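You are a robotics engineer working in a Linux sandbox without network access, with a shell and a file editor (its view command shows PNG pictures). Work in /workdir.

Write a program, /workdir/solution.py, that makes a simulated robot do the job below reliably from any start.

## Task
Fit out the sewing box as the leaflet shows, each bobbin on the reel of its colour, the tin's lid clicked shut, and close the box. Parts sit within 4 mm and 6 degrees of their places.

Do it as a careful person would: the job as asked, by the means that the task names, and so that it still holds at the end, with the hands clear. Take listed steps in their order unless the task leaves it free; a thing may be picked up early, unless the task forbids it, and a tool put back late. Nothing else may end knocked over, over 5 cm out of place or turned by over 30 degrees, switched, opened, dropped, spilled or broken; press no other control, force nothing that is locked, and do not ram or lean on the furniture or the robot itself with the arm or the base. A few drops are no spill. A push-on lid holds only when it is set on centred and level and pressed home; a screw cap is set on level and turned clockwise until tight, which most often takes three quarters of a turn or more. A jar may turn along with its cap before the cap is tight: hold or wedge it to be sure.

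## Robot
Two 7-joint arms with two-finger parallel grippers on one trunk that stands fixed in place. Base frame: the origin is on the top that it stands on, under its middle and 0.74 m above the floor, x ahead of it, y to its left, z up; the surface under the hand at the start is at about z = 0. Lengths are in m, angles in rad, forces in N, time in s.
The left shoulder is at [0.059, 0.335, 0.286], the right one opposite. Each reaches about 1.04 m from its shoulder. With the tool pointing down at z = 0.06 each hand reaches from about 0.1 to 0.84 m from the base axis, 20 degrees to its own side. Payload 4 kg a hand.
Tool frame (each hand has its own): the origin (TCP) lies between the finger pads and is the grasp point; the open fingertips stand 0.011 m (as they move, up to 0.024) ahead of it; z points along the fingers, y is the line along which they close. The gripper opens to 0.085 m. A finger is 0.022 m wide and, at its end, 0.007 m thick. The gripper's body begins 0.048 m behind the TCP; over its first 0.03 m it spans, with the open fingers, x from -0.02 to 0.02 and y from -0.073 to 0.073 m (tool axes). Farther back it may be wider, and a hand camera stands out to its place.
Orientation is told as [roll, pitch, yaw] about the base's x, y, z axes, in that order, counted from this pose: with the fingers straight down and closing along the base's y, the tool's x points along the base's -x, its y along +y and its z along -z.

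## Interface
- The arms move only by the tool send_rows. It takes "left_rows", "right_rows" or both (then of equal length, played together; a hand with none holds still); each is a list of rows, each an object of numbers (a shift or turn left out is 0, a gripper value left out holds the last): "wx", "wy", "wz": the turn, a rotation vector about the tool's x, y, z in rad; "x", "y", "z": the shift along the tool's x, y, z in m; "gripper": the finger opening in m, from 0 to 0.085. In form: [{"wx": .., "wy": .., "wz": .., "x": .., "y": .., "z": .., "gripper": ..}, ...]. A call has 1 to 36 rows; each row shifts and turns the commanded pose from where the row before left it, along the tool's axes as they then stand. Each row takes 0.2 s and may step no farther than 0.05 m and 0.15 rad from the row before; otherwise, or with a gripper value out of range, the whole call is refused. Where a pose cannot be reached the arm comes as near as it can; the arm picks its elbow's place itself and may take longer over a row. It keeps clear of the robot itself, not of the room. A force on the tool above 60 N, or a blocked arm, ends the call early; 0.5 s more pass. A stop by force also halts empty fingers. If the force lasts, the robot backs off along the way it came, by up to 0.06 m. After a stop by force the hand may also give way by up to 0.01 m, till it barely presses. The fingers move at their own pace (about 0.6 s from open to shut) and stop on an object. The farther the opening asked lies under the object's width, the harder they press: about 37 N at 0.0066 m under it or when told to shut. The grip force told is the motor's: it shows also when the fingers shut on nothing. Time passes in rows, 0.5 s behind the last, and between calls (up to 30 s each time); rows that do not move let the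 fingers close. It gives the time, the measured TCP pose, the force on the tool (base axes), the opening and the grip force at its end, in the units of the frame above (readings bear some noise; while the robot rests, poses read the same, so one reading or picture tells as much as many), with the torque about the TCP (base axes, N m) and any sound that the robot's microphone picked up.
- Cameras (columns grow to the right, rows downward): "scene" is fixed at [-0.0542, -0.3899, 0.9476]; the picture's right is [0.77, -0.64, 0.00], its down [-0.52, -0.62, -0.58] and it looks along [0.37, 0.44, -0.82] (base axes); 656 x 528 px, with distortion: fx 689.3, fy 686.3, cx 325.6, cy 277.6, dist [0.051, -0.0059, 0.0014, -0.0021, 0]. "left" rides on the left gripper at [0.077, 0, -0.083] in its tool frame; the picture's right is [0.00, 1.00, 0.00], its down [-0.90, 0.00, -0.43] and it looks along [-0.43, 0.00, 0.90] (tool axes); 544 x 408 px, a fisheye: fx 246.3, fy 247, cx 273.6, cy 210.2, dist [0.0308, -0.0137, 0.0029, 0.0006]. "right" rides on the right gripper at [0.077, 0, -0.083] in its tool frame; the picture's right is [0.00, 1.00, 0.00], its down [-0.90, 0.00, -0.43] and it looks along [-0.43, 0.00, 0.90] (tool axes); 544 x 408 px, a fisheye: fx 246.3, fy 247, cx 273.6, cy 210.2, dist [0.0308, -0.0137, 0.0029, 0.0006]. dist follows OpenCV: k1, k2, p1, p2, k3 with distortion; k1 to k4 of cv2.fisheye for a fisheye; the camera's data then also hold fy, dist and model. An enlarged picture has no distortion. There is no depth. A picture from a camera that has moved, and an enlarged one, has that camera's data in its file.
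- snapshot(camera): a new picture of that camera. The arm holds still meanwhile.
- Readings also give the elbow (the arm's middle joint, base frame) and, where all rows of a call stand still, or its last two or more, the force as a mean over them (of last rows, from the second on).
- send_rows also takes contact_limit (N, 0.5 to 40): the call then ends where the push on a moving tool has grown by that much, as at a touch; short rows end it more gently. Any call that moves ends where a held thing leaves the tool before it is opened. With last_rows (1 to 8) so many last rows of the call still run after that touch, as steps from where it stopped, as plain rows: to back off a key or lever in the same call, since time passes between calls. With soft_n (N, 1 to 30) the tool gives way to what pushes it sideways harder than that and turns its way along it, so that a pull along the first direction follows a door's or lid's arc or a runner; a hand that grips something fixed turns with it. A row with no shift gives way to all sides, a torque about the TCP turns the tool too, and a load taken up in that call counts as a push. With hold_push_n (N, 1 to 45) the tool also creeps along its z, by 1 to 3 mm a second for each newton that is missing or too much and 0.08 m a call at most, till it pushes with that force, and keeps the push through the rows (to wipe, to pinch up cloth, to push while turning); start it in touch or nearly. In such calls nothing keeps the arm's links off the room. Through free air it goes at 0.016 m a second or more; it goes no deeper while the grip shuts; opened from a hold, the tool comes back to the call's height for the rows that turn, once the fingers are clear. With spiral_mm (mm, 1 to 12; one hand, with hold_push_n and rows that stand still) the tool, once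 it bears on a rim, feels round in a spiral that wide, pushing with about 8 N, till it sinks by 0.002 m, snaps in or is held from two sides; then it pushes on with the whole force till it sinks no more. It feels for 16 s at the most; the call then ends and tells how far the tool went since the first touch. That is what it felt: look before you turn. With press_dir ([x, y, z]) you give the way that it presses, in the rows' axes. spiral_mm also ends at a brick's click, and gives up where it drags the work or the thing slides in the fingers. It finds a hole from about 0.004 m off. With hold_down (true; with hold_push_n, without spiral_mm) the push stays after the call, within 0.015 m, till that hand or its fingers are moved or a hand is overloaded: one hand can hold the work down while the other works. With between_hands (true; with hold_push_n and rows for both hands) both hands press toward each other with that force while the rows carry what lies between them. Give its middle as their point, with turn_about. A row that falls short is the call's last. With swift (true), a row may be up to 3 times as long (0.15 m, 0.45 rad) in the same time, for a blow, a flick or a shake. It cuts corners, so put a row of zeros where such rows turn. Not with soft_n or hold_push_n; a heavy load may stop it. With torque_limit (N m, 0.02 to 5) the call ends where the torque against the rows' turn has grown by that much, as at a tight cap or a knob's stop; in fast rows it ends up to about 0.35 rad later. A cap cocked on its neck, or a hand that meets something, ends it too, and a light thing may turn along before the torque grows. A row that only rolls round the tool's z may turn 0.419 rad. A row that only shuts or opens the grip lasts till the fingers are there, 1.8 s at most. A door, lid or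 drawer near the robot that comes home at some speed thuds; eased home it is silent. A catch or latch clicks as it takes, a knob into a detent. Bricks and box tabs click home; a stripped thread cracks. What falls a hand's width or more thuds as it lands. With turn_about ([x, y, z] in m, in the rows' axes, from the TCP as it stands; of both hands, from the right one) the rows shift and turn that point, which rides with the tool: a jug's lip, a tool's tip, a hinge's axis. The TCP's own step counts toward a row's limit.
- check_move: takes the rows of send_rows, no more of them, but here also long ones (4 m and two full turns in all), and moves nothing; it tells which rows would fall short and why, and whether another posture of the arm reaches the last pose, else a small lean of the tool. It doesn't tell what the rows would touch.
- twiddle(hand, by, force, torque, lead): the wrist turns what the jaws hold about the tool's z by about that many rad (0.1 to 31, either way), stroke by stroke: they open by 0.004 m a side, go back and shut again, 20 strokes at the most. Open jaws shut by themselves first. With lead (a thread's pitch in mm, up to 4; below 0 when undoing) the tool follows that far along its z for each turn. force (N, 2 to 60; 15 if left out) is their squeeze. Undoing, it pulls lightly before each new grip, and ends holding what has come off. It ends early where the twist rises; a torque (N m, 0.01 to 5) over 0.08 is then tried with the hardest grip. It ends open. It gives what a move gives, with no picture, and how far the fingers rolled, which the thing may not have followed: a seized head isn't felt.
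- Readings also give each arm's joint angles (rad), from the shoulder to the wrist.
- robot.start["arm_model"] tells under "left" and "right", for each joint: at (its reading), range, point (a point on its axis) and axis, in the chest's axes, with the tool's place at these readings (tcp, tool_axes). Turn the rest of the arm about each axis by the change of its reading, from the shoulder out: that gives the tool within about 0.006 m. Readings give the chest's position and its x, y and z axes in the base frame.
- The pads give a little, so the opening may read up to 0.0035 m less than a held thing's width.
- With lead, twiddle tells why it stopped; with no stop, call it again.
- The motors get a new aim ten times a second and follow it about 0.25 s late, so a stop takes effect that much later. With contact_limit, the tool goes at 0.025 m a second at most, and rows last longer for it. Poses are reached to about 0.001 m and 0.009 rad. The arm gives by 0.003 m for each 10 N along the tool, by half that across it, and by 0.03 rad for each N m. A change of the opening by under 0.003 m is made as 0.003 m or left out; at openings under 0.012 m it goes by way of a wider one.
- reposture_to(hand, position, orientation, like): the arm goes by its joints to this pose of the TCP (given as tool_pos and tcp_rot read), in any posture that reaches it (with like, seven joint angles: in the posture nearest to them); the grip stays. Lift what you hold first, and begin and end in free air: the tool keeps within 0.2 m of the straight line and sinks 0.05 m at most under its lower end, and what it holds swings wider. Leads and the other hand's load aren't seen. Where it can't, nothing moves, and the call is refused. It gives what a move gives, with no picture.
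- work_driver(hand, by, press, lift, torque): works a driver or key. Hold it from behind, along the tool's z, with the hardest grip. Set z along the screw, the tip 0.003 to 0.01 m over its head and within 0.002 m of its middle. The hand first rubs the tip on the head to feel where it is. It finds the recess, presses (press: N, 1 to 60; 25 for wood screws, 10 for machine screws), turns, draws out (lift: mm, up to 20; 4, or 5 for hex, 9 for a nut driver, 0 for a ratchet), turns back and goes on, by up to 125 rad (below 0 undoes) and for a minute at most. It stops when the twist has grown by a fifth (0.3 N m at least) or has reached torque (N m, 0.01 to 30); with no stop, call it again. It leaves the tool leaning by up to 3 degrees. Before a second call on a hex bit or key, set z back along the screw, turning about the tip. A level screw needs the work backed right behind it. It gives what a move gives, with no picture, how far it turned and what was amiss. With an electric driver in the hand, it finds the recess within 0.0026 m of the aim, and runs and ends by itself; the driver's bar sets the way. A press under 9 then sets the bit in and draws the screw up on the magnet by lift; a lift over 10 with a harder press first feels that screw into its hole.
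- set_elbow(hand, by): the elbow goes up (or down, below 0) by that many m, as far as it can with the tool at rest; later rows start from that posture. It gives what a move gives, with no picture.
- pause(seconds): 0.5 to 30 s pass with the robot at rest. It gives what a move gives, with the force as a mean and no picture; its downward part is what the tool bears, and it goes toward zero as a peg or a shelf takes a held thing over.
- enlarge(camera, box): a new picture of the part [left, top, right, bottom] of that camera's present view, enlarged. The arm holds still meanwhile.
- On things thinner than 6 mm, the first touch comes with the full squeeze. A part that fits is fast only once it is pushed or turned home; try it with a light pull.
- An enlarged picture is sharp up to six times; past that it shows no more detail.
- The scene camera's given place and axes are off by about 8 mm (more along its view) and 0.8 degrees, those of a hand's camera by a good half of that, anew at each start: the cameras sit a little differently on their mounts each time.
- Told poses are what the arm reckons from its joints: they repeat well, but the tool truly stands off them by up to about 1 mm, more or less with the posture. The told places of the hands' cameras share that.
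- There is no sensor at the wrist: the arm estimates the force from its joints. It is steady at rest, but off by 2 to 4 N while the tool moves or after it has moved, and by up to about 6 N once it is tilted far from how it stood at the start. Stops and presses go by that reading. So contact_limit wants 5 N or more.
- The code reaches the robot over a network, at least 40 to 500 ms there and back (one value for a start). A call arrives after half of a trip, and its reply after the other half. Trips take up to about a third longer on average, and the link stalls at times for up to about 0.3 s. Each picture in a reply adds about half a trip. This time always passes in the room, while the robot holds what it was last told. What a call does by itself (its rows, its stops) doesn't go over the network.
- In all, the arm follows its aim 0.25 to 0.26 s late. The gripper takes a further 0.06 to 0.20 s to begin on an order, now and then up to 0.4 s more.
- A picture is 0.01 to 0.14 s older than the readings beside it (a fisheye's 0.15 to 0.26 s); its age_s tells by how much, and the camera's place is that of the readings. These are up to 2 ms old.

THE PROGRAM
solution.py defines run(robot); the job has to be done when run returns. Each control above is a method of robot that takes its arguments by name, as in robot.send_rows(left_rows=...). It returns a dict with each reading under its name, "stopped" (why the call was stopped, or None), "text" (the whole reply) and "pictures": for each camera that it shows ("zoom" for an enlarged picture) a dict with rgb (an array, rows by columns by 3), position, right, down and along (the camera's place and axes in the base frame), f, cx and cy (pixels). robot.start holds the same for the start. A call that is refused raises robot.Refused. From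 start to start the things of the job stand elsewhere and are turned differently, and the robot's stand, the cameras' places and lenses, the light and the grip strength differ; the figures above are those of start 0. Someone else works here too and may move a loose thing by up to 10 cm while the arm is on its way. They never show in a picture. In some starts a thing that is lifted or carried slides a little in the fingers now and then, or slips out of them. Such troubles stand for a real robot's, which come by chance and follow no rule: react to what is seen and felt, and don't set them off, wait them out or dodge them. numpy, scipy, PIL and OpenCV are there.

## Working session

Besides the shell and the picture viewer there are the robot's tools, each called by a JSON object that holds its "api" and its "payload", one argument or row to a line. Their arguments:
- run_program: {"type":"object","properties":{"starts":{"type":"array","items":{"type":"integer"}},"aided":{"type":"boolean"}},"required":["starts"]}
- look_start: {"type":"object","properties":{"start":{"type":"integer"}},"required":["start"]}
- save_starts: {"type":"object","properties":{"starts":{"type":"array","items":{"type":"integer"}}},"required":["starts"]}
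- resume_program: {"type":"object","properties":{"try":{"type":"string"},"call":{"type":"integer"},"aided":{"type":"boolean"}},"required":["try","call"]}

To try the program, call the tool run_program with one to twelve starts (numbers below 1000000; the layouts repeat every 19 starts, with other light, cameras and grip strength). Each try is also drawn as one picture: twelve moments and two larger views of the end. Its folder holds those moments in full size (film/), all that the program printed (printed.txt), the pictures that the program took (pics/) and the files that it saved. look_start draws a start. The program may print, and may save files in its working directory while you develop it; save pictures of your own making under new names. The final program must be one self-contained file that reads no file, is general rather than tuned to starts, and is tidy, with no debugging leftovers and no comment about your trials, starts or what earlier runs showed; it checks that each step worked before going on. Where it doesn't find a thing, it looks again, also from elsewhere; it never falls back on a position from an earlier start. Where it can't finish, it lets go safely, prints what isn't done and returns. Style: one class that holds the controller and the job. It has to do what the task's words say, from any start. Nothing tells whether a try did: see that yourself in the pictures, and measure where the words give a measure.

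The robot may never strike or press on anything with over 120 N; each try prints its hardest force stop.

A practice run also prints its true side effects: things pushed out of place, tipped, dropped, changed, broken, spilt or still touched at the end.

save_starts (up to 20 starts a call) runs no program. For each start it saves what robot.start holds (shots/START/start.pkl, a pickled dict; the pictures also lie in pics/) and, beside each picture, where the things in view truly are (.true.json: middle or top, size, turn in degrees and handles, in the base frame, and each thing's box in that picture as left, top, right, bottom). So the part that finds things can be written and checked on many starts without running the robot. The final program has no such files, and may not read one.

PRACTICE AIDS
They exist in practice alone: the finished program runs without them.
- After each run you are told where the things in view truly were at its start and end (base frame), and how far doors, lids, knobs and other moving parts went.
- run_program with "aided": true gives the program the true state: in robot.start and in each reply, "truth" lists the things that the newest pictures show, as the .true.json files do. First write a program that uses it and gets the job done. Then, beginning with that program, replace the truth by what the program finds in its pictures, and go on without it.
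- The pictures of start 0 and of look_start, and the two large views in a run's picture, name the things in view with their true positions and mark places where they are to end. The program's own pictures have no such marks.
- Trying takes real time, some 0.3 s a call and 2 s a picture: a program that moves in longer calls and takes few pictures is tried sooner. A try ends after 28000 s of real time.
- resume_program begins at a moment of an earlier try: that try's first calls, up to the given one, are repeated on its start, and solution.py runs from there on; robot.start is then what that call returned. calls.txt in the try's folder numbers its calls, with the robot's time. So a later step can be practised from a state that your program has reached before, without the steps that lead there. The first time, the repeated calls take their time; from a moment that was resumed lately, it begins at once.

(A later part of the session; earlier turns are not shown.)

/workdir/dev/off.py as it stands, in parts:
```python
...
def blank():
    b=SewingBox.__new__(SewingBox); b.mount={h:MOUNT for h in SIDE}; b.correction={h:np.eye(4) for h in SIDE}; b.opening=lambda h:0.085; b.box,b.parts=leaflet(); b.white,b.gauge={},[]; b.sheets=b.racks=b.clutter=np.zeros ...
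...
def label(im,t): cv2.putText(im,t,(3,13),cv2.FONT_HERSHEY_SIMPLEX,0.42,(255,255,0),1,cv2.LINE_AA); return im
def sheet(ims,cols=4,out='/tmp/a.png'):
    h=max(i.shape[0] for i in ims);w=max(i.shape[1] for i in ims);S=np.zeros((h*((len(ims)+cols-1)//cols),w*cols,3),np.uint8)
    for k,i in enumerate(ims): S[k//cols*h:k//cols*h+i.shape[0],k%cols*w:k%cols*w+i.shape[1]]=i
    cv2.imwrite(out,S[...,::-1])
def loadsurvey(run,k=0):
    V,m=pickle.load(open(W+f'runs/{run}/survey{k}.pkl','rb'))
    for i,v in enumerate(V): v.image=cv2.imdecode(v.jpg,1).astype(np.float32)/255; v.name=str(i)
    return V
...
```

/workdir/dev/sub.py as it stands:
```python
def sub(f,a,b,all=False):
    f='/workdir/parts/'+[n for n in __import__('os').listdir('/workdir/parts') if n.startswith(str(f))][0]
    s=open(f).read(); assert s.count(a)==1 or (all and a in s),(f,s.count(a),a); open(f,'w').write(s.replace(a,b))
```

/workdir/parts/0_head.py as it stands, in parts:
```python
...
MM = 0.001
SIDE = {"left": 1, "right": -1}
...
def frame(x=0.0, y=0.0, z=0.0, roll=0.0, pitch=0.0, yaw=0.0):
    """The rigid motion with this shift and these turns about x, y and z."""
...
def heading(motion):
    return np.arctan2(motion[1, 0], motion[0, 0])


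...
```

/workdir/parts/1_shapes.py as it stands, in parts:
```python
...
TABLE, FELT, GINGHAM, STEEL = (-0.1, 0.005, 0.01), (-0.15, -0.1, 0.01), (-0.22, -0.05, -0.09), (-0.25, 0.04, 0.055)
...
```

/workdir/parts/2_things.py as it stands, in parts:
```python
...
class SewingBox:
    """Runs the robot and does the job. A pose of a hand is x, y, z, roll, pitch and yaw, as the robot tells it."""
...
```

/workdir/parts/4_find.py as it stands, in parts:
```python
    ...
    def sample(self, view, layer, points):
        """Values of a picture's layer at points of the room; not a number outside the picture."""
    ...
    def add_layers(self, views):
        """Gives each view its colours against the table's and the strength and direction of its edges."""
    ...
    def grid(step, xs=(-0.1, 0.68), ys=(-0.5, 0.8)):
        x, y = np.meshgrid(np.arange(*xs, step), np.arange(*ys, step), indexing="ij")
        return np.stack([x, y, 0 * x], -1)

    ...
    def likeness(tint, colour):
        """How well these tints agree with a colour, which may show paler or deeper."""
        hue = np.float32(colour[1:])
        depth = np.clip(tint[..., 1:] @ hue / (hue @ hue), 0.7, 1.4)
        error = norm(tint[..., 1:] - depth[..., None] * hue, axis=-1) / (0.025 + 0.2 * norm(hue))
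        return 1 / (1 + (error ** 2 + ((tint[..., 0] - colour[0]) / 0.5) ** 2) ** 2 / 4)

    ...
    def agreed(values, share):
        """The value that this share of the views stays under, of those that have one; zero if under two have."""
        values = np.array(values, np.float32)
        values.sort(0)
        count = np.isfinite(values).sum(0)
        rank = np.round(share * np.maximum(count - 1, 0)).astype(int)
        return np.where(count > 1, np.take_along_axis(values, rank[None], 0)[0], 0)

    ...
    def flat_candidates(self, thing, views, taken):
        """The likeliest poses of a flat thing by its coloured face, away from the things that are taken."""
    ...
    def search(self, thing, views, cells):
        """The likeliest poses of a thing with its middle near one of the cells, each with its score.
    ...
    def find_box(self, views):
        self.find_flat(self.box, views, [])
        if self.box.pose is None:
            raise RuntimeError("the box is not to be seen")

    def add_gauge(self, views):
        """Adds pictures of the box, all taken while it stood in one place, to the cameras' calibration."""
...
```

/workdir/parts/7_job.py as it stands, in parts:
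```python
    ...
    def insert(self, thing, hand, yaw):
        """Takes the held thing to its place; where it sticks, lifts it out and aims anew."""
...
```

```bash
cd /workdir && grep -n "divider" -A14 runs/035_start68/log.txt | grep -v " fit " | cut -c1-170 | head -70; cat build.py | head -60
```

```text
69:  flat long divider [0.71] (array([0.4475, 0.4327]), np.float64(84.8))
70:  flat left short divider [0.76 0.75] (array([0.4138, 0.4365]), np.float64(84.7))
71:  flat right short divider [0.75 0.74] (array([0.3799, 0.4397]), np.float64(84.6))
72-  flat peg rail [0.75] (array([ 0.3449, -0.1449]), np.float64(-89.9))
73-  flat box lid [0.68] (array([0.1045, 0.501 ]), np.float64(-4.6))
74-  sheet 722 0.52 -0.02 [[0.531, -0.034, 0.001], [0.54, 0.396, 0.001]] [0.57 0.63 0.77 0.6  0.63 0.53 0.54]
75-  sheet 97 0.52 0.0 [[0.354, -0.739, 0.0], [0.354, -0.309, 0.0]] [0.52 0.72 0.72 0.54 0.46 0.43 0.39]
76-  round pincushion 0.9 0.15 [0.474  0.2543]
77-  round yellow reel 0.84 0.18 [0.431 0.185]
78-  round purple reel 0.77 0.24 [0.4526 0.0715]
79-  round green reel 0.77 0.0 [ 0.2279 -0.056 ]
80-  round red reel 0.71 0.13 [ 0.0684 -0.0679]
81-  round blue reel 0.69 0.08 [ 0.2353 -0.1339]
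82-  round button tin 0.67 0.0 [ 0.4303 -0.1867]
83-  round blue bobbin 0.58 0.35 [ 0.4436 -0.2597]
84-  round needle case 0.58 0.49 [ 0.0679 -0.1164]
85-  round purple bobbin 0.57 0.26 [0.4441 0.1237]
--
161:=== long divider t=275.9 real=320
162:  plan long divider left [0.446 0.413 0.05  0.    0.    1.479] [0.253 0.144 0.053 0.    0.    1.95 ] 1.44
163-  routes 1 1
164-  check right ok
165-   [282.2] r 11  [ 0.421  -0.2801  0.3796  0.      0.002  -0.796 ] F [-0.2, 1.1, 0.6] w 0.0852 J [ 0.1  0.1 -0.   0. ]  
166-   [284.9] r 9  [ 0.3005 -0.5506  0.3501  0.001   0.002  -1.298 ] F [-0.5, -1.3, 0.7] w 0.0852 J [-0.4  0.   0.4 -0. ]  
167-  check left ok
168-  check left ok
169-   [287.8] l 8  [ 0.4452  0.4122  0.1302  0.002  -0.004   1.48  ] F [0.4, 0.9, -0.4] w 0.0168 J [-0.6  0.5 -0.5  0.4]  
170:  fit#1 long divider [0.1 0.4 0.  0.  0.  0.8] [0.8] at [447.6 433.1   6. ] 84.81
171-   [289.6] l 3  [0.4452 0.4131 0.1051 0.002  0.005  1.48  ] F [-0.2, 1.3, 1.4] w 0.0168 J [-0.6  0.5 -0.5  0.4]  
172-   [292.8] l 12 {'contac': 7} [0.445  0.4129 0.0499 0.002  0.005  1.48  ] F [-1.0, 1.1, 2.3] w 0.0168 J [-0.5  0.7 -0.4  0.5]  
173-   [294.1] l 2  [ 0.4452  0.4133  0.05    0.002  -0.002   1.48  ] F [-0.9, 0.6, 1.3] w 0.0048 J [-0.5  0.7 -0.4  0.5]  
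174:  fit#2 long divider [-0.   1.   0.   0.   0.   2.7] [0.75] at [446.9 434.2   6. ] 84.96
175-   [296.9] l 8  [0.4451 0.4129 0.1406 0.002  0.     1.48  ] F [1.2, 1.1, -0.5] w 0.0048 J [-0.6  0.5 -0.6  0.3]  
176-  check left ok
177-   [300.0] l 10  [ 0.2523  0.1449  0.1487 -0.003  -0.002   1.948 ] F [0.7, 2.0, 0.8] w 0.0048 J [ 0.2  0.2 -0.6  0.2]  
178:  fit#3 long divider [-0.3 -0.3 -1.3 -0.4  1.2  0.8] [0.78] at [244.8 164.7 106. ] -248.27
179-  grip 0.78 0.83 [0.2 0.3 1.3] [ 0.001 -0.    -0.001]
180-  fit#4 box [-0.4  0.2 -0.1  0.   0.   0.9] [0.82] at [252.6 166.1  -0.1] -248.2
181-   [302.8] l 5  [ 0.2525  0.1433  0.0924 -0.002  -0.004   1.948 ] F [1.8, 2.2, 1.8] w 0.0048 J [ 0.4  0.4 -0.5  0.4]  
182-  fit#5 box [ 1.1  0.1 -0.1  0.   0.   0.1] [0.81] at [253.7 166.2  -0.2] -248.19
183-   [304.4] l 2  [ 0.2539  0.1434  0.0863 -0.002  -0.004   1.948 ] F [0.0, 0.5, 0.5] w 0.0048 J [ 0.4  0.4 -0.5  0.4]  
184-   [306.6] l 7 {'contac': 9} [ 0.2546  0.1441  0.0787 -0.002   0.005   1.95  ] F [0.8, 0.0, 3.7] w 0.0048 J [ 0.4  0.4 -0.5  0.4]  
185-  lower 26 [ 0.4  0.2  0.6 -4.   7.   1.3]
186-   [312.0] l 23  [ 0.2545  0.1436  0.0782  0.005  -0.005   1.95  ] F [0.6, 0.3, 0.1] w 0.0048 J [ 0.4  0.4 -0.5  0.4]  
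187-   [313.6] l 4 {'contac': 9} [ 0.2537  0.144   0.0743  0.007  -0.007   1.95  ] F [0.8, -0.2, 2.5] w 0.0048 J [ 0.4  0.4 -0.4  0.4]  
188-  lower 22 [-0.5  0.1  0.2  5.  -5.   1.3]
189-   [318.9] l 23  [0.2544 0.1437 0.0737 0.001  0.     1.95  ] F [-0.8, 0.9, 0.9] w 0.0048 J [ 0.4  0.4 -0.4  0.4]  
190-   [322.9] l 16 {'contac': 9} [ 0.2541  0.1436  0.0524  0.002  -0.006   1.948 ] F [1.9, 0.5, 3.2] w 0.0048 J [ 0.5  0.5 -0.3  0.5]  
191-  lower 0 [-0.1 -0.3  0.3  0.  -4.  -0.7]
192:  fit#6 long divider [ 0.2 -0.1  1.2 -0.8 -1.3  0.7] [0.71] at [246.3 163.1   7.3] -248.27
193-  grip 0.71 0.86 [-0.3  0.3 10.8] [-0.041  0.003  0.001]
194-  SLID
195-  rise 16.6 [ 0.3 -0.4]
196-   [326.4] l 10  [0.2541 0.1439 0.0992 0.002  0.002  1.948 ] F [1.0, -0.7, -1.5] w 0.0048 J [ 0.3  0.4 -0.5  0.4]  
197:  fit#7 long divider [ 0.  -0.3 -0.5  1.2 -0.9  2.1] [0.76] at [246.2 163.7  66.4] -248.29
198-  grip 0.76 0.81 [0.3 0.1 0.5] [-0.001  0.001 -0.002]
199-  fit#8 box [-0.2  0.3  0.1  0.   0.   0.9] [0.8] at [253.5 166.5  -0.1] -248.14
200-   [328.8] l 3  [0.254  0.1448 0.0818 0.005  0.042  1.95  ] F [0.1, 0.7, 1.2] w 0.0048 J [ 0.4  0.4 -0.5  0.4]  
201-  fit#9 box [-0.  -0.2  0.3  0.   0.   0.3] [0.78] at [253.5 166.3   0.1] -248.12
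202-   [330.4] l 2  [0.2539 0.145  0.0762 0.005  0.042  1.95  ] F [1.3, 1.5, 1.4] w 0.0048 J [ 0.4  0.4 -0.4  0.4]  
203-   [332.6] l 7 {'contac': 9} [0.2539 0.1448 0.0691 0.005  0.049  1.951 ] F [0.1, 1.5, 4.9] w 0.0048 J [ 0.4  0.4 -0.4  0.5]  
204-  lower 26 [ 0.  -0.1  0.6 -0.3 10.1  2.1]
205-   [337.9] l 23  [0.2547 0.145  0.0686 0.009  0.033  1.951 ] F [0.0, -1.1, 0.8] w 0.0051 J [ 0.4  0.4 -0.4  0.5]  
206-   [339.4] l 4 {'contac': 9} [0.2543 0.1449 0.0679 0.003  0.037  1.951 ] F [0.7, 0.4, 1.6] w 0.0048 J [ 0.4  0.4 -0.4  0.5] STOP row 4 (left hand): touch 
207-  lower 22 [ 0.4  0.   3.4 -2.3 -1.9  2.1]
208-   [345.2] l 25  [0.2551 0.1441 0.0678 0.003  0.037  1.953 ] F [1.3, 0.5, 7.6] w 0.0051 J [ 0.4  0.4 -0.4  0.5]  
209-   [346.6] l 3 {'contac': 9} [0.2548 0.1442 0.0678 0.005  0.037  1.951 ] F [-0.9, 1.6, 1.9] w 0.0048 J [ 0.4  0.4 -0.4  0.5] STOP row 3 (left hand): touch 
210-  lower 22 [ 0.9 -0.7  3.3 -0.3 -1.9  2.1]
211-   [353.6] l 31  [0.256  0.1431 0.068  0.002  0.036  1.955 ] F [-1.0, -0.3, 6.1] w 0.0051 J [ 0.4  0.4 -0.4  0.5]  
--
"""python3 build.py [final] [resume=STATE.pkl] -> solution.py"""
import glob,sys,re
src=''.join(open(f).read() for f in sorted(glob.glob('/workdir/parts/*.py')))
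if 'final' in sys.argv:
    out=[];dedent=None
    for l in src.split('\n'):
        ind=len(l)-len(l.lstrip())
        if dedent is not None:
            if l.strip() and ind<=dedent: dedent=None
            elif l.strip(): l=l[4:]
        if l.endswith('#dbg'):
            if l.split('  #dbg')[0].rstrip().endswith(':'): dedent=ind
            continue
        if l!='#DBGMETHOD': out.append(l)
    src='\n'.join(out)
else:
    res=[a[7:] for a in sys.argv if a.startswith('resume=')]
    src=src.replace('#DBGMETHOD\n',open('/workdir/dev/dbg.txt').read())+'\nRESUME = '+(repr(open(res[0],'rb').read()) if res else 'None')+'\n'
compile(src,'solution.py','exec')
open('/workdir/solution.py','w').write(src); print(src.count('\n'),'lines')
```

```bash
cd /workdir && cat > dev/t90.py <<'E'
import glob,re
rows=[]
for f in sorted(glob.glob('/workdir/runs/0[123]*_start*/log.txt')):
    L=open(f).read().split('\n'); cur=''
    run=f.split('/')[-2]
    if int(run[:3])<22: continue
    for i,l in enumerate(L):
        if l.startswith('  grip '):
            name=re.search(r'fit#\d+ ([a-z ]+?) \[',L[i-1]); name=name.group(1) if name else '?'
            if not any(k in name for k in('divider','rail','box lid')): continue
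            slid=L[i+1].strip()=='SLID'
            prev=[x for x in L[max(0,i-4):i-1]]
            after=any('lower 0' in x for x in prev)
            stop=any('STOP' in x for x in prev)
            rows.append((run,name,slid,after,stop,l.strip(),L[i+2].strip()[:30] if slid else ''))
print(len(rows))
for r in rows:
    if r[2]: print(r[0],r[1][:12],'bottom' if r[3] else 'air','STOP' if r[4] else '',r[5],r[6] if 'rise' in r[6] else '')
E
python3 dev/t90.py; cat dev/sl.py | head -20
```

```text
527
024_start41 left short d bottom STOP grip 0.48 0.64 [ 3.8 -0.4  7.5] [0.108 0.    0.003] rise 20.3 [0.9 4.7]
024_start41 left short d air  grip 0.67 0.74 [0.8 0.1 0.7] [ 0.036 -0.    -0.001] 
024_start41 left short d bottom STOP grip 0.52 0.73 [4.7 0.  2.5] [ 0.205 -0.001  0.   ] rise 25.9 [0.5 5. ]
024_start41 left short d bottom STOP grip 0.65 0.74 [-0.2 -0.2 -3.2] [ 0.001  0.    -0.   ] rise 0.6 [0.1 0.6]
026_start33 peg rail bottom  grip 0.89 0.94 [-0.3 -0.3  0.8] [-0.006  0.001 -0.01 ] rise 1.7 [-0.7  0.2]
026_start56 left short d air  grip 0.48 0.84 [-1.8  0.3 -9.3] [-0.059  0.002 -0.005] 
026_start63 box lid bottom  grip 0.88 0.93 [-0.   0.8  0.1] [ 0.011  0.002 -0.002] rise 2.1 [0.2 1.2]
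027_start36 peg rail air  grip 0.83 0.88 [ 0.2  0.5 -3.6] [ 0.002 -0.002  0.003] 
027_start36 peg rail bottom  grip 0.84 0.89 [ 0.   0.5 -0.8] [ 0.01   0.001 -0.002] rise 2.4 [0.1 0.9]
027_start36 box lid air  grip 0.74 0.79 [-0.2  0.4 -2.7] [ 0.001  0.001 -0.001] 
027_start43 long divider bottom  grip 0.8 0.85 [ 0.3  0.1 -1.2] [-0.006  0.001  0.001] rise -1.2 [0.1 0. ]
027_start49 box lid air  grip 0.41 0.84 [-1.8  6.1 -2.2] [-0.07  -0.001 -0.   ] 
028_start45 left short d air  grip 0.83 0.88 [ 0.7  0.1 -1.9] [ 0.003  0.001 -0.   ] 
031_start11 box lid air  grip 0.85 0.9 [0.2 1.2 0.1] [-0.014  0.001  0.001] 
031_start2 long divider air  grip 0.87 0.92 [ 0.1  0.6 -1. ] [0.007 0.    0.008] 
031_start2 left short d bottom STOP grip 0.49 0.65 [3.4 0.1 8.6] [ 0.102 -0.    -0.002] rise 21.2 [-0.1  4.2]
031_start2 left short d bottom STOP grip 0.52 0.64 [ 2.1 -0.1  3.5] [0.107 0.001 0.   ] rise 23.3 [0.5 2.4]
031_start2 left short d bottom STOP grip 0.48 0.67 [4.  0.2 7.6] [ 0.192 -0.001  0.001] rise 31.5 [-0.3  5.4]
031_start2 left short d air  grip 0.57 0.72 [  4.4  -0.2 -12.7] [0.182 0.002 0.001] 
031_start4 peg rail bottom  grip 0.87 0.92 [-0.5  0.2  1.2] [-0.     0.001 -0.01 ] rise 1.9 [-0.3 -0.1]
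033_start20 left short d air  grip 0.7 0.84 [-1.3 -0.1 -5.6] [-0.021 -0.001  0.004] 
033_start20 left short d bottom STOP grip 0.48 0.66 [ 6.  -0.7  5.8] [ 0.202 -0.006  0.016] rise 22.8 [0.5 4.3]
033_start20 right short  air  grip 0.78 0.83 [ 0.4  0.7 -2.4] [ 0.002 -0.     0.001] 
033_start52 left short d bottom  grip 0.69 0.8 [ 1.6 -0.3  4.1] [-0.013 -0.003 -0.   ] rise 4.4 [0.3 1.7]
033_start52 box lid bottom STOP grip 0.73 0.78 [ 0.3  0.9 -3.2] [0.004 0.002 0.001] rise 0.9 [-0.1  0.4]
034_start57 box lid air  grip 0.74 0.85 [0.6 1.9 0.4] [ 0.002 -0.002  0.   ] 
034_start58 peg rail bottom  grip 0.89 0.94 [-0.3  0.3  1. ] [ 0.     0.003 -0.012] rise 2.0 [-0.7 -0.2]
034_start59 peg rail bottom  grip 0.81 0.86 [-0.3 -0.2  1.3] [ 0.005  0.004 -0.013] rise 2.2 [-0.6 -0.9]
034_start61 long divider air  grip 0.81 0.86 [ 0.1 -0.6 -2. ] [-0.002 -0.001  0.002] 
034_start61 long divider bottom STOP grip 0.89 0.94 [-0.3  0.7 -1.7] [-0.009 -0.001  0.004] rise 0.7 [-0.2  0.9]
034_start62 peg rail bottom  grip 0.92 0.97 [-0.1  0.6  1.3] [-0.001  0.001 -0.01 ] rise 2.7 [-0.5  0.6]
035_start65 left short d bottom  grip 0.83 0.91 [ 0.7 -0.2  2. ] [-0.002  0.001 -0.001] rise 2.2 [0.2 0.5]
035_start65 right short  bottom  grip 0.78 0.9 [ 0.8 -0.7  2. ] [-0.004  0.001 -0.001] rise 2.0 [0.2 0.8]
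035_start65 peg rail bottom  grip 0.82 0.87 [-0.4 -0.9  0.6] [-0.012 -0.    -0.004] rise 2.0 [-0.3 -1.6]
035_start68 long divider bottom  grip 0.71 0.86 [-0.3  0.3 10.8] [-0.041  0.003  0.001] rise 16.6 [ 0.3 -0.4]
035_start68 long divider air STOP grip 0.78 0.85 [-0.2  1.3  0.3] [ 0.051  0.002 -0.   ] rise 32.0 [-1.3  0.9]
035_start68 long divider air STOP grip 0.7 0.84 [-0.1 -0.7  1.8] [ 0.042 -0.001  0.   ] rise 33.7 [-1.  4.]
035_start68 long divider bottom  grip 0.61 0.7 [ 0.3  0.4 26.7] [-0.036  0.007  0.001] rise 30.9 [-0.7 -0.1]
035_start68 long divider air  grip 0.7 0.84 [-0.3  0.3 -0.3] [0.08  0.    0.001] 
035_start68 long divider air  grip 0.72 0.83 [-0.5  1.   0.6] [0.023 0.004 0.007] 
035_start68 long divider air  grip 0.68 0.73 [ 0.4 -0.7  1.8] [-0.002 -0.003 -0.002] 
035_start68 long divider bottom STOP grip 0.73 0.78 [-0.1 -0.9  3.6] [ 0.004 -0.003 -0.   ] rise 19.9 [0.7 1.9]
035_start68 long divider bottom STOP grip 0.71 0.76 [ 0.1 -0.2 -2. ] [ 0.004 -0.002 -0.001] rise 21.3 [-0.   1.6]
035_start68 long divider air  grip 0.65 0.76 [-0.4 -5.4 -2.8] [0.226 0.002 0.007] 
035_start68 long divider bottom  grip 0.72 0.82 [-0.5  0.3 12.1] [-0.044  0.004  0.   ] rise 17.2 [ 0.6 -0.7]
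035_start68 long divider bottom STOP grip 0.79 0.84 [-0.1  0.1  2.5] [0.003 0.003 0.   ] rise 13.3 [0.1 0.5]
035_start68 long divider air  grip 0.71 0.82 [  0.2   0.4 -13.1] [ 0.032 -0.002 -0.005] 
035_start68 left short d air  grip 0.77 0.82 [-1.  -0.  -1.4] [0.009 0.003 0.002] 
035_start68 left short d bottom  grip 0.65 0.76 [ 1.5 -0.2 -3.9] [-0.021 -0.006  0.003] rise -1.2 [-0.6 -2.2]
035_start68 box lid air  grip 0.83 0.88 [-0.8  1.5 -3.9] [-0.021 -0.001  0.004] 
035_start70 left short d air  grip 0.81 0.9 [ 0.8  0.2 -5.9] [ 0.005 -0.001 -0.005] 
import glob,re,os
import numpy as np
n=0
for f in sorted(glob.glob('/workdir/runs/0*_start*/log.txt')):
    L=open(f).read().split('\n')
    if not any('calibrate' in l for l in L): continue
    n+=1
    box=None; lastpick=None
    for i,l in enumerate(L):
        m=re.match(r'\s*fit#\d+ box \[.*at \[(.*)\] (\S+)',l)
        if m: box=np.array(m[1].split(),float)[:2]; yaw=np.radians(float(m[2])+90)
        m=re.match(r'\s*\[(\S+)\] [lr] (\d+) .*?\[(.*?)\] F .* w (\S+)',l)
        if m and m[2]=='2': lastgrip=float(m[1])
        if 'slipped out' in l and 'TROUBLE' in l:
            m=re.match(r'\s*\[(\S+)\] [lr] (\d+) .*?\[(.*?)\] F',L[i-1])
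            if not m: continue
            p=np.array(m[3].split(),float)[:3]*1000; d=p[:2]-box if box is not None else np.array([999,999])
            q=np.array([[np.cos(yaw),np.sin(yaw)],[-np.sin(yaw),np.cos(yaw)]])@d if box is not None else d
            nxt=[x for x in L[i:i+400] if 'examined' in x][:1]
            print(f.split('/')[-2][:12].ljust(12),l.split('the ')[1].split(' has')[0].ljust(19),'dt %4.1f'%(float(m[1])-lastgrip),'z %3.0f'%p[2],'IN ' if abs(q[0])<90 and abs(q[1])<130 else '   ',np.round(q),nxt and nxt[0].split('e [')[-1][-24:])
```

```bash
cd /workdir && grep -n "flat box \|calibrate\|TROUBLE" runs/035_start70/log.txt | head -14 | cut -c1-230; ls runs/035_start70/survey*; grep -h "flat box \[" runs/03[1-5]_start*/log.txt | awk '{print $3,$4,$5,$6}' | tr '\n' ';' | cut -c1-2500; sed -n '/def feel/,/^$/p' parts/5_move.py
```

```text
44:  calibrate left [  2.7   3.3  -7.1   6.2   7.6  -1.4  -3.   -5.7 191.6] [0.77 0.8  0.74 0.72 0.73 0.79 0.71 0.75 0.77 0.75 0.72]
45:  calibrate right [ -1.2   3.1   9.1   9.3   8.9  -1.8  -2.   -4.  176.8] [0.37 0.47 0.45 0.6  0.6  0.61 0.64 0.63 0.51 0.57]
46:  flat box [0.49 0.41 0.31 0.3  0.25 0.22 0.31 0.29] False
47:  TROUBLE the box is not to be seen 
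95:  calibrate left [ -2.   -0.9  -0.4  -2.2   3.5   2.6  -3.1  -2.8 191.7] [0.85 0.8  0.77 0.76 0.74 0.79 0.75 0.76 0.74 0.79 0.77]
96:  calibrate right [  2.9  -1.    1.7  -3.9  -6.9   4.6  -0.8  -0.6 184. ] [0.47 0.51 0.48 0.68 0.66 0.69 0.57 0.71 0.73 0.7 ]
97:  flat box [0.52 0.43 0.31 0.3  0.26 0.24 0.3  0.29] (array([0.294 , 0.1854]), np.float64(-81.8))
106:  calibrate right [-1.1 -2.6  1.4 -6.   2.2 -3.8 -3.5 -0.2 49.2 -3.6  0.4 48.5] [0.7  0.68 0.74 0.72 0.73 0.5  0.69 0.74 0.65 0.73 0.54 0.63 0.78 0.51]
118:  calibrate left [-0.3 -1.6 -0.7 -3.1  0.1  1.5 -4.4 -0.5 47.2 -4.4 -0.3 47.2] [0.78 0.77 0.79 0.78 0.76 0.78 0.75 0.75 0.74 0.79 0.77 0.76 0.75 0.83 0.79]
119:  flat box [0.51 0.42 0.33 0.32 0.24 0.22 0.29 0.29] (array([0.293 , 0.1843]), np.float64(-81.7))
124:  flat box lid [0.78] (array([0.2473, 0.5468]), np.float64(-68.5))
253:  TROUBLE the left short divider has slipped out of the fingers 
497:  TROUBLE the yellow reel isn't between the fingers 
runs/035_start70/survey0.pkl
runs/035_start70/survey1.pkl
runs/035_start70/survey2.pkl
runs/035_start70/survey3.pkl
runs/035_start70/survey4.pkl
runs/035_start70/survey5.pkl
runs/035_start70/survey6.pkl
runs/035_start70/survey7.pkl
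runs/035_start70/survey8.pkl
[0.59 0.7 ] (array([0.2531,;[0.6 0.7] (array([0.2532, 0.1669]),;[0.73 0.59] (array([0.2848, 0.1853]),;[0.72 0.59] (array([0.2848, 0.1852]),;[0.71 0.58] (array([0.2796, 0.1894]),;[0.71 0.58] (array([0.2797, 0.1893]),;[0.74 0.61] (array([0.2857, 0.1843]),;[0.74 0.61] (array([0.2856, 0.1844]),;[0.67 0.55] (array([0.2846, 0.1846]),;[0.68 0.56] (array([0.2846, 0.1846]),;[0.75 0.58] (array([0.3137, 0.1987]),;[0.74 0.58] (array([0.3136, 0.1987]),;[0.76 0.62] (array([0.2849, 0.185;[0.76 0.62] (array([0.2849, 0.1851]),;[0.71 0.58] (array([0.2795, 0.1815]),;[0.71 0.57] (array([0.2794, 0.1815]),;[0.71 0.58] (array([0.3006, 0.189;[0.71 0.57] (array([0.3006, 0.189;[0.76 0.63] (array([0.2808, 0.2241]),;[0.76 0.62] (array([0.2809, 0.224;[0.76 0.61] (array([0.286 ,;[0.74 0.6 ] (array([0.286;[0.76 0.63] (array([0.3126, 0.0913]),;[0.76 0.63] (array([0.3126, 0.0914]),;[0.7 0.57] (array([0.2856, 0.1845]),;[0.69 0.57] (array([0.2855, 0.1845]),;[0.74 0.6 ] (array([0.2843,;[0.78 0.64] (array([0.2844, 0.1843]),;[0.75 0.61] (array([0.2804, 0.1887]),;[0.75 0.61] (array([0.2804, 0.1887]),;[0.7 0.57] (array([0.2848, 0.185;[0.7 0.57] (array([0.2847, 0.1852]),;[0.69 0.56] (array([0.285 ,;[0.68 0.56] (array([0.285 ,;[0.79 0.65] (array([0.2856, 0.1854]),;[0.79 0.65] (array([0.2855, 0.1854]),;[0.73 0.58] (array([0.3129, 0.1977]),;[0.73 0.58] (array([0.3129, 0.1976]),;[0.7 0.58] (array([0.287 ,;[0.7 0.57] (array([0.2869, 0.0899]),;[0.67 0.54] (array([0.2846, 0.1854]),;[0.67 0.54] (array([0.2846, 0.1853]),;[0.55 0.65] (array([0.2529, 0.1658]),;[0.55 0.65] (array([0.253 ,;[0.73 0.6 ] (array([0.2854,;[0.72 0.59] (array([0.2853, 0.1841]),;[0.49 0.41 0.31 0.3;[0.52 0.43 0.31 0.3;[0.51 0.42 0.33 0.32;
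    def feel(self, hand, goal, length, force=7):
        """Goes to a pose in steps of this length; returns whether it touched something on the way."""
        rows = self.rows(hand, [goal], max(length, norm((goal - self.aimed[hand])[:3]) / 34), 0.05)
        return bool(self.send(hand, rows + [STILL], goal, contact_limit=force))
```

```bash
cd /workdir && cat > dev/t91.py <<'E'
import sys; sys.path.insert(0,'/workdir/dev')
from off import *
ims=[]
for run in sys.argv[1:]:
    b=blank(); V=loadsurvey(run,0); b.add_layers(V)
    colour, half_x, half_y, z = b.box.plan
    cells=b.grid(3*MM)+[0,0,z*MM]
    layers=(b.likeness(cv2.GaussianBlur(v.tint,(0,0),5),colour) for v in V)
    seen=b.agreed([b.sample(v,l,cells) for v,l in zip(V,layers)],0.25)
    c=b.flat_candidates(b.box,V,[])[0]
    print(run,np.round(c[:2,3],3),np.degrees(heading(c)),seen.max())
    i,j=np.unravel_index(norm(cells[...,:2]-c[:2,3],axis=2).argmin(),seen.shape)
    im=cv2.cvtColor(cv2.resize((seen[i-55:i+55,j-55:j+55]*255).astype(np.uint8),(330,330)),cv2.COLOR_GRAY2RGB)
    ims.append(label(im,run))
sheet(ims,4)
E
python3 dev/t91.py 035_start70 035_start69 035_start68 035_start66 035_start65 035_start64 034_start57 034_start58
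```

```text
035_start70 [0.293 0.19 ] 0.0 0.9997582
035_start69 [0.284 0.181] 0.0 0.9999018
035_start68 [0.257 0.172] 20.393413047029306 0.9998568
035_start66 [0.293 0.181] 0.0 0.9997869
035_start65 [0.287 0.091] 0.0 0.9995815
035_start64 [0.317 0.202] 0.0 0.99987113
034_start57 [0.287 0.181] 0.0 0.9997955
034_start58 [0.284 0.184] 0.0 0.9993345
```

View /tmp/a.png

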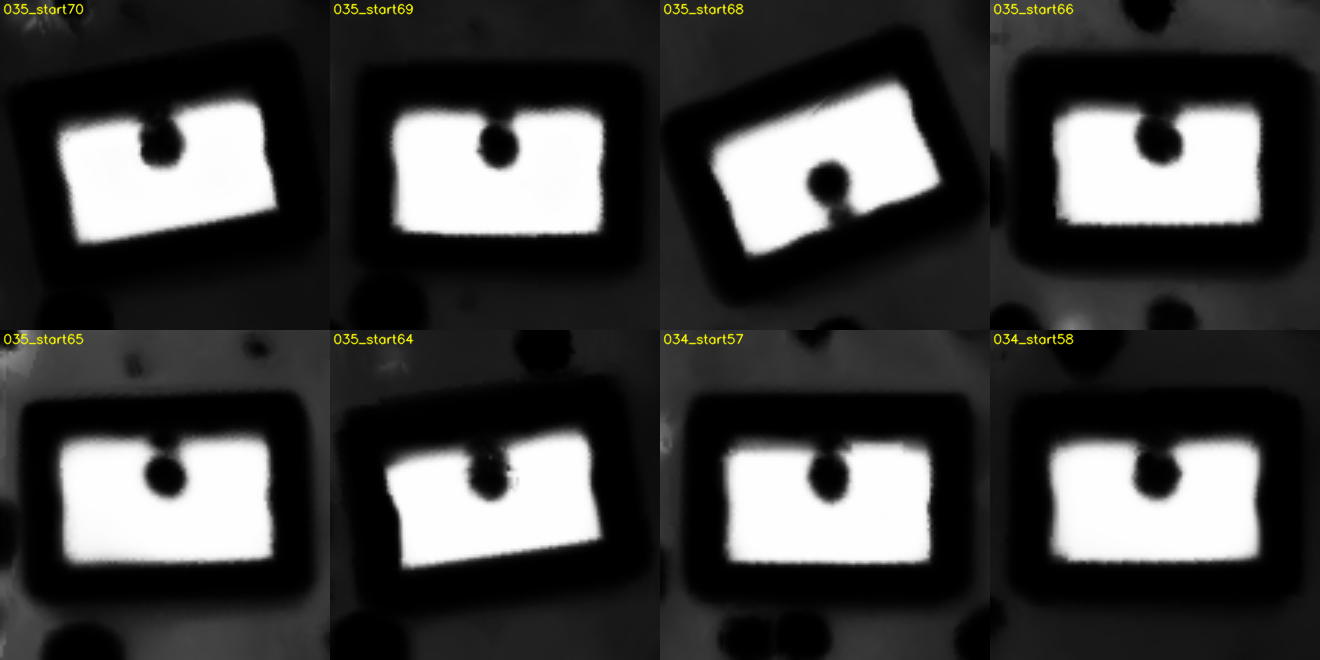

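```bash
cd /workdir && grep -n "\.plan\[" parts/*.py; grep -n "= thing.plan$" parts/*.py; cat dev/sub.py; python3 - <<'E'
import sys; sys.path.insert(0,'/workdir/dev')
from sub import sub
sub(2,'plan=(FELT, 78, 118, 12))','plan=(FELT, 62, 105, 12))')
E
cat > dev/t92.py <<'E'
import sys,re; sys.path.insert(0,'/workdir/dev')
from off import *
for run in sys.argv[1:]:
    b=blank(); V=loadsurvey(run,0); b.add_layers(V)
    c=b.flat_candidates(b.box,V,[])[0]
    log=open(W+f'runs/{run}/log.txt').read()
    m=re.search(r'fit#\d+ box \[.*at \[(.*)\] (\S+)',log); p=np.array(m[1].split(),float)[:2]; yaw=float(m[2])+90
    print(run,'dxy',np.round(c[:2,3]*1000-p,1),'dyaw',round((np.degrees(heading(c))-yaw+90)%180-90,1),'yaw',round(yaw))
E
python3 dev/t92.py $(ls runs | grep -E "^03[345]_start[0-9]+$")
```

```text
parts/4_find.py:57:        colour, half_x, half_y, z = thing.plan
def sub(f,a,b,all=False):
    f='/workdir/parts/'+[n for n in __import__('os').listdir('/workdir/parts') if n.startswith(str(f))][0]
    s=open(f).read(); assert s.count(a)==1 or (all and a in s),(f,s.count(a),a); open(f,'w').write(s.replace(a,b))
033_start20 dxy [5.  5.2] dyaw 0.0 yaw 0
033_start25 dxy [ 4.4 -1.1] dyaw 0.1 yaw 3
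033_start52 dxy [ 8.4 -1.8] dyaw 1.0 yaw -4
033_start53 dxy [ 5.5 -1.1] dyaw 0.5 yaw -1
033_start54 dxy [6.5 3.3] dyaw -0.0 yaw -3
033_start55 dxy [ 4.  -0.6] dyaw -1.5 yaw -2
034_start57 dxy [ 7.6 -0.6] dyaw 0.2 yaw 0
034_start58 dxy [ 2.8 -0.6] dyaw 0.1 yaw 0
034_start59 dxy [3.3 0.8] dyaw 0.7 yaw -4
034_start60 dxy [ 4.9 -1.3] dyaw -0.1 yaw 0
034_start61 dxy [ 4.2 -0.4] dyaw 0.0 yaw 0
034_start62 dxy [6.9 2. ] dyaw -0.1 yaw 0
035_start64 dxy [6.6 1.2] dyaw 1.8 yaw 8
035_start65 dxy [3.5 0.3] dyaw -2.4 yaw 2
035_start66 dxy [ 5.4 -1.7] dyaw -0.0 yaw 0
035_start68 dxy [4.4 2.9] dyaw -2.2 yaw -158
035_start69 dxy [ 5.1 -0.2] dyaw 0.1 yaw 0
035_start70 dxy [6.7 5.5] dyaw -1.0 yaw 11
```

```bash
cd /workdir && cat > dev/t93.py <<'E'
import sys,re; sys.path.insert(0,'/workdir/dev')
from off import *
for run in sys.argv[1:]:
    b=blank(); V=loadsurvey(run,0); b.add_layers(V); out=[]
    b.dbg=lambda k,*a: k in('flat','calibrate') and out.append((k,a))
    b.box.pose=b.flat_candidates(b.box,V,[])[0]; b.add_gauge(V); b.find_box(V)
    log=open(W+f'runs/{run}/log.txt').read()
    m=re.search(r'fit#\d+ box \[.*at \[(.*)\] (\S+)',log); p=np.array(m[1].split(),float)[:2]; yaw=float(m[2])+90
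    c=b.box.pose
    print(run,'dxy',np.round(c[:2,3]*1000-p,1),'dyaw',round((np.degrees(heading(c))-yaw+180)%360-180,1),[round(float(np.nanmedian(a[2])),2) for k,a in out if k=='calibrate'],out[-1][1][1],flush=True)
E
R=($(ls runs | grep -E "^03[1345]_start[0-9]+$")); n=${#R[@]}; h=$((n/2))
(python3 dev/t93.py ${R[@]:0:$h} > /tmp/o1 2>&1 &) ; time python3 dev/t93.py ${R[@]:$h} > /tmp/o2 2>&1; sleep 8; cat /tmp/o1 /tmp/o2
```

```text
031_start11 dxy [0.6 1.4] dyaw -0.0 [0.58, 0.65] [0.54 0.61 0.35 0.34 0.36 0.34 0.4  0.4 ]
031_start12 dxy [ 0.5 -0.4] dyaw 0.1 [0.74, 0.79] [0.71 0.58]
Traceback (most recent call last):
  File "/workdir/dev/t93.py", line 6, in <module>
    b.box.pose=b.flat_candidates(b.box,V,[])[0]; b.add_gauge(V); b.find_box(V)
                                                 ~~~~~~~~~~~^^^
  File "core", line 940, in add_gauge
  File "core", line 581, in calibrate
RuntimeError: the right camera's pictures of the box disagree
034_start57 dxy [0.3 0.1] dyaw 0.1 [0.73, 0.64] [0.66 0.51]
034_start58 dxy [ 0.3 -0.3] dyaw 0.1 [0.77, 0.63] [0.71 0.52]
034_start59 dxy [ 0.4 -0.3] dyaw -0.3 [0.6, 0.53] [0.52 0.63]
034_start60 dxy [ 3.4 -0.4] dyaw -0.4 [0.75, 0.55] [0.57 0.5  0.36 0.36 0.35 0.34 0.37 0.37]
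034_start61 dxy [-0.7 -0.2] dyaw 0.1 [0.69, 0.8] [0.7  0.58]
034_start62 dxy [-0.8  0.3] dyaw -0.2 [0.79, 0.73] [0.76 0.64]
035_start64 dxy [-0.   0.4] dyaw 0.1 [0.76, 0.7] [0.72 0.59]
035_start65 dxy [2.  0.5] dyaw -0.1 [0.61, 0.63] [0.6  0.53 0.3  0.29 0.34 0.33 0.36 0.35]
035_start66 dxy [0.9 0.2] dyaw -0.1 [0.69, 0.58] [0.61 0.51 0.31 0.29 0.31 0.29 0.33 0.34]
Traceback (most recent call last):
  File "/workdir/dev/t93.py", line 6, in <module>
    b.box.pose=b.flat_candidates(b.box,V,[])[0]; b.add_gauge(V); b.find_box(V)
                                                 ~~~~~~~~~~~^^^
  File "core", line 940, in add_gauge
  File "core", line 581, in calibrate
RuntimeError: the left camera's pictures of the box disagree
real	1m5.993s
user	1m13.621s
sys	0m0.240s
```

```bash
cd /workdir && cat > dev/t94.py <<'E'
import sys,re; sys.path.insert(0,'/workdir/dev')
from off import *
for run in sys.argv[1:]:
    b=blank(); V=loadsurvey(run,0); b.add_layers(V)
    log=open(W+f'runs/{run}/log.txt').read()
    m=re.search(r'fit#\d+ box \[.*at \[(.*)\] (\S+)',log); p=np.array(m[1].split(),float)[:2]; yaw=float(m[2])+90
    o=[]
    ag=SewingBox.agreed
    for share,hx,hy,z in((0.25,78,118,12),(0.6,74,114,10),(0.8,77,117,10),(0.9,78,118,9)):
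        b.agreed=lambda v,s:ag(v,share); b.box.plan=(FELT,hx,hy,z)
        c=b.flat_candidates(b.box,V,[])[0]
        o.append('%5.1f %5.1f %5.1f'%(*(c[:2,3]*1000-p),(np.degrees(heading(c))-yaw+90)%180-90))
    print(run.ljust(12),' | '.join(o),flush=True)
E
R=($(ls runs | grep -E "^03[1345]_start[0-9]+$")); n=${#R[@]}; h=$((n/2))
(python3 dev/t94.py ${R[@]:0:$h} > /tmp/o1 2>&1 &) ; time python3 dev/t94.py ${R[@]:$h} > /tmp/o2 2>&1; sleep 6; cat /tmp/o1 /tmp/o2
```

```text
031_start11    1.0   3.0  -1.4 |   1.0   0.0  -0.7 |   1.0   0.0   1.7 |   1.0   0.0  -1.4
031_start12    5.8  -7.7   0.1 |   2.8  -1.7   0.1 |   2.8  -1.7   0.1 |   2.8  -1.7   0.1
031_start2     1.0   0.9   4.0 |   1.0   0.9   4.0 |   1.0   0.9   4.0 |   1.0  -2.1   4.0
031_start4     1.5   1.8  -0.1 |   4.5   1.8  -0.1 |   1.5   1.8  -0.1 |   1.5  -1.2  -0.1
031_start5     1.8  -3.6  -0.0 |   1.8  -3.6  -0.0 |   1.8  -3.6  -0.0 |   1.8  -0.6  -0.0
031_start7    -0.3  -5.6  -8.0 |  -0.3   0.4   1.0 |  -0.3  -2.6   0.8 |  -0.3  -2.6   0.7
033_start20   -1.0  11.2   0.0 |   5.0   5.2   0.0 |   2.0   5.2   0.0 |   5.0   5.2   0.0
033_start25   -1.6  -1.1  -3.2 |   1.4  -1.1  -3.2 |   1.4  -1.1  -3.2 |   1.4  -1.1  -3.2
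033_start52    2.4  -1.8   4.2 |   5.4  -1.8   4.2 |   2.4  -1.8   4.2 |   2.4   1.2   4.2
033_start53    2.5   1.9   0.5 |   2.5  -1.1   0.5 |   2.5  -1.1   0.5 |   2.5  -1.1   0.5
033_start54    3.5   3.3   3.2 |   3.5   0.3   3.2 |   6.5   0.3   3.2 |   3.5   0.3   3.2
033_start55    1.0  -3.6   1.7 |   1.0  -0.6   1.7 |   1.0  -0.6   1.7 |   4.0  -0.6   1.7
034_start57    1.6  -3.6   0.2 |   4.6  -0.6   0.2 |   1.6  -0.6   0.2 |   1.6  -0.6   0.2
034_start58   -0.2  -0.6   0.1 |   2.8  -0.6   0.1 |  -0.2  -0.6   0.1 |  -0.2  -3.6   0.1
034_start59    0.3   3.8   3.9 |   3.3   3.8   3.9 |   0.3   3.8   3.9 |   0.3   3.8   3.9
034_start60   -1.1  -4.3  -0.1 |   1.9  -1.3  -0.1 |   1.9  -1.3  -0.1 |  -1.1  -1.3  -0.1
034_start61   -1.8  -3.4   0.0 |   1.2  -0.4   0.0 |   1.2  -0.4   0.0 |   1.2  -0.4   0.0
034_start62    0.9  -1.0  -0.1 |   3.9   2.0  -0.1 |   0.9  -1.0  -0.1 |   0.9   2.0  -0.1
035_start64    3.6   4.2  -8.1 |   3.6   1.2   1.0 |   3.6   1.2   0.7 |   3.6  -1.8   0.7
035_start65    0.5   0.3  -2.4 |   0.5   0.3  -2.4 |   3.5   0.3  -2.4 |   3.5   0.3  -2.4
035_start66    8.4  -4.7  -0.0 |   5.4  -4.7  -0.0 |   2.4  -1.7  -0.0 |   2.4  -1.7  -0.0
035_start68    4.4   5.9  -1.4 |   1.4   2.9  -0.7 |   4.4  -0.1   1.7 |   1.4   2.9  -1.4
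035_start69   -0.9  -3.2   0.1 |   2.1  -0.2   0.1 |   2.1  -0.2   0.1 |   2.1  -3.2   0.1
035_start70    3.7   5.5 -10.8 |   3.7   5.5   1.2 |   3.7   5.5   0.9 |   3.7   5.5   0.8
real	1m37.352s
user	1m36.146s
sys	0m0.275s
```

```bash
cd /workdir && sed -i 's/((0.25,78,118,12),(0.6,74,114,10),(0.8,77,117,10),(0.9,78,118,9))/((0.8,70,112,10),(0.8,73,115,10),(0.9,73,115,9),(0.9,76,116,9))/' dev/t94.py
R=($(ls runs | grep -E "^03[1345]_start[0-9]+$")); n=${#R[@]}; h=$((n/2))
(python3 dev/t94.py ${R[@]:0:$h} > /tmp/o1 2>&1 &) ; python3 dev/t94.py ${R[@]:$h} > /tmp/o2 2>&1; sleep 6; cat /tmp/o1 /tmp/o2
```

```text
031_start11    4.0   3.0  -0.3 |   4.0   0.0  -0.9 |   4.0   3.0  -0.9 |   1.0   0.0  -1.0
031_start12    5.8  -4.7   0.1 |   5.8  -1.7  -0.6 |   5.8  -1.7  -0.6 |   2.8  -1.7   0.1
031_start2     4.0   0.9  -1.1 |   1.0   0.9   0.3 |   1.0  -2.1   0.3 |   1.0   0.9   1.8
031_start4     4.5   1.8  -0.1 |   1.5   1.8  -0.7 |   4.5  -1.2  -0.7 |   1.5  -1.2   2.9
031_start5     4.8  -3.6  -0.0 |   1.8  -3.6  -0.6 |   1.8  -0.6  -0.6 |   1.8  -0.6  -2.2
031_start7     2.7   0.4   1.2 |   2.7  -2.6   0.9 |   2.7  -2.6   0.9 |  -0.3  -2.6   0.9
033_start20    5.0   5.2   0.0 |   5.0   5.2  -0.6 |   5.0   5.2  -0.6 |   5.0   5.2   0.0
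033_start25    4.4  -1.1  -0.1 |   1.4  -1.1  -0.2 |   1.4  -1.1  -0.2 |   1.4  -1.1  -0.2
033_start52    5.4  -1.8  -0.8 |   2.4  -1.8   0.6 |   5.4  -1.8   0.6 |   2.4  -1.8  -0.9
033_start53    5.5   1.9  -1.4 |   5.5  -1.1  -3.1 |   2.5  -1.1  -0.1 |   2.5  -1.1  -1.6
033_start54    6.5   0.3   1.2 |   6.5   0.3  -0.4 |   6.5   0.3  -0.4 |   3.5   0.3   1.0
033_start55    4.0  -0.6  -0.3 |   1.0  -0.6  -1.9 |   4.0  -0.6   1.1 |   1.0  -0.6  -0.5
034_start57    4.6  -0.6   0.2 |   4.6  -0.6  -0.5 |   4.6  -0.6  -0.5 |   1.6  -0.6   0.2
034_start58    2.8  -0.6   0.1 |  -0.2  -0.6  -0.5 |  -0.2  -3.6  -0.5 |  -0.2  -3.6  -2.1
034_start59    3.3   3.8  -1.1 |   0.3   3.8   0.3 |   3.3   3.8   0.3 |   0.3   3.8  -1.2
034_start60    1.9  -1.3  -0.1 |   1.9  -1.3  -0.7 |  -1.1  -1.3  -0.7 |  -1.1  -1.3  -2.3
034_start61    4.2  -0.4   0.0 |   4.2  -0.4  -0.6 |   1.2  -0.4  -0.6 |   1.2  -0.4   0.0
034_start62    3.9  -1.0  -0.1 |   3.9  -1.0  -0.8 |   3.9   2.0  -0.8 |   3.9   2.0  -2.3
035_start64    6.6   1.2   1.1 |   6.6   1.2   0.9 |   6.6   1.2   0.9 |   3.6   1.2   0.8
035_start65    3.5   0.3   0.7 |   3.5   0.3   0.6 |   3.5   0.3   0.6 |   3.5   0.3   0.6
035_start66    5.4  -1.7  -0.0 |   5.4  -1.7  -0.7 |   5.4  -1.7  -0.7 |   5.4  -1.7  -2.2
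035_start68    4.4   2.9  -0.3 |   4.4   2.9  -0.9 |   4.4   2.9  -0.9 |   4.4   2.9  -1.1
035_start69    2.1  -0.2   0.1 |   2.1  -0.2  -0.6 |   2.1  -3.2  -0.6 |   2.1  -3.2   0.1
035_start70    3.7   5.5   1.4 |   3.7   5.5   1.1 |   3.7   5.5   1.1 |   3.7   5.5   1.0
```

```bash
cd /workdir && python3 - <<'E'
import sys; sys.path.insert(0,'/workdir/dev')
from sub import sub
sub(2,'plan=(FELT, 62, 105, 12))','plan=(FELT, 76, 116, 9))')
sub(4,'''        seen = self.agreed([self.sample(view, layer, cells) for view, layer in zip(views, layers)], 0.25)
''','''        seen = self.agreed([self.sample(view, layer, cells) for view, layer in zip(views, layers)],
                           0.9 if thing is self.box else 0.25)
''')
E
cat > dev/t95.py <<'E'
import sys,re; sys.path.insert(0,'/workdir/dev')
from off import *
al=SewingBox.align
for run in sys.argv[1:]:
    b=blank(); V=loadsurvey(run,0); b.add_layers(V); out=[]
    b.dbg=lambda k,*a: k in('flat','calibrate') and out.append((k,a))
    g=b.flat_candidates(b.box,V,[])[0]; o=[]
    for reaches in ((14,8,4,3,2),(26,16,9,5,3,2)):
      b.align=lambda v,f,c,s,r,o=():al(b,v,f,c,s,reaches if r==(14,8,4,3,2) else r,o)
      for d in ((0,0),(0.005,0),(-0.005,0.003)):
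        b.box.pose=frame(*d)@g; b.gauge=[]; b.correction={h:np.eye(4) for h in SIDE}; out.clear()
        try: b.add_gauge(V)
        except RuntimeError: pass
        o.append('/'.join('%.2f'%np.nanmedian(a[2]) for k,a in sorted(out,key=lambda t:t[1][0]) if k=='calibrate').ljust(9))
      o.append('|')
    print(run.ljust(12),' '.join(o),flush=True)
E
R=($(ls runs | grep -E "^03[1345]_start[0-9]+$")); n=${#R[@]}; h=$((n/2))
(python3 dev/t95.py ${R[@]:0:$h} > /tmp/o1 2>&1 &) ; time python3 dev/t95.py ${R[@]:$h} > /tmp/o2 2>&1; sleep 15; cat /tmp/o1 /tmp/o2
```

```text
031_start11  0.65/0.61 0.58/0.52 0.65/0.61 | 0.55/0.51 0.55/0.52 0.53/0.51 |
031_start12  0.80/0.74 0.70/0.74 0.80/0.74 | 0.72/0.69 0.72/0.67 0.75/0.71 |
031_start2   0.57/0.55 0.48      0.56/0.56 | 0.49      0.48      0.48      |
031_start4   0.79/0.76 0.79/0.60 0.79/0.78 | 0.77/0.67 0.73/0.59 0.78/0.68 |
031_start5   0.53/0.61 0.53/0.55 0.59/0.61 | 0.49/0.56 0.49/0.55 0.50/0.56 |
031_start7   0.75/0.73 0.72/0.74 0.76/0.73 | 0.73/0.71 0.68/0.64 0.71/0.74 |
033_start20  0.80/0.63 0.79/0.58 0.79/0.71 | 0.79/0.58 0.77/0.58 0.79/0.59 |
033_start25  0.65/0.55 0.65/0.56 0.70/0.65 | 0.60/0.56 0.62/0.55 0.60/0.57 |
033_start52  0.51/0.62 0.48/0.62 0.56/0.62 | 0.48/0.62 0.48/0.61 0.48/0.62 |
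033_start53  0.69/0.62 0.69/0.58 0.69/0.62 | 0.69/0.54 0.68/0.55 0.69/0.56 |
033_start54  0.68/0.54 0.65/0.52 0.68/0.60 | 0.68/0.52 0.65/0.51 0.68/0.52 |
033_start55  0.62/0.66 0.62/0.51 0.57/0.66 | 0.62/0.51 0.58/0.50 0.60/0.55 |
034_start57  0.75/0.73 0.73/0.73 0.75/0.70 | 0.61/0.60 0.60/0.61 0.61/0.70 |
034_start58  0.53/0.64 0.52/0.59 0.61/0.64 | 0.51/0.56 0.53/0.52 0.52/0.59 |
034_start59  0.57/0.66 0.54/0.53 0.57/0.66 | 0.52/0.54 0.53/0.54 0.51/0.57 |
034_start60  0.51/0.62 0.53/0.62 0.52/0.62 | 0.52/0.56 0.51/0.56 0.50      |
034_start61  0.80/0.69 0.80/0.64 0.79/0.68 | 0.80/0.57 0.76/0.59 0.79/0.63 |
034_start62  0.62/0.65 0.52/0.61 0.66/0.65 | 0.59/0.58 0.53/0.56 0.62/0.65 |
035_start64  0.74/0.76 0.70/0.76 0.74/0.76 | 0.74/0.76 0.71/0.76 0.75/0.76 |
035_start65  0.64/0.61 0.62/0.58 0.70/0.71 | 0.58/0.59 0.57/0.59 0.59/0.59 |
035_start66  0.50/0.55 0.44      0.51/0.56 | 0.46      0.46      0.45      |
035_start68  0.49      0.49      0.50      | 0.50      0.50      0.50/0.49 |
035_start69  0.60/0.69 0.59/0.61 0.64/0.74 | 0.59/0.64 0.56/0.62 0.59/0.65 |
035_start70  0.74/0.55 0.74/0.55 0.74/0.54 | 0.74/0.55 0.65/0.55 0.74/0.55 |
real	2m1.630s
user	2m0.391s
sys	0m0.188s
```

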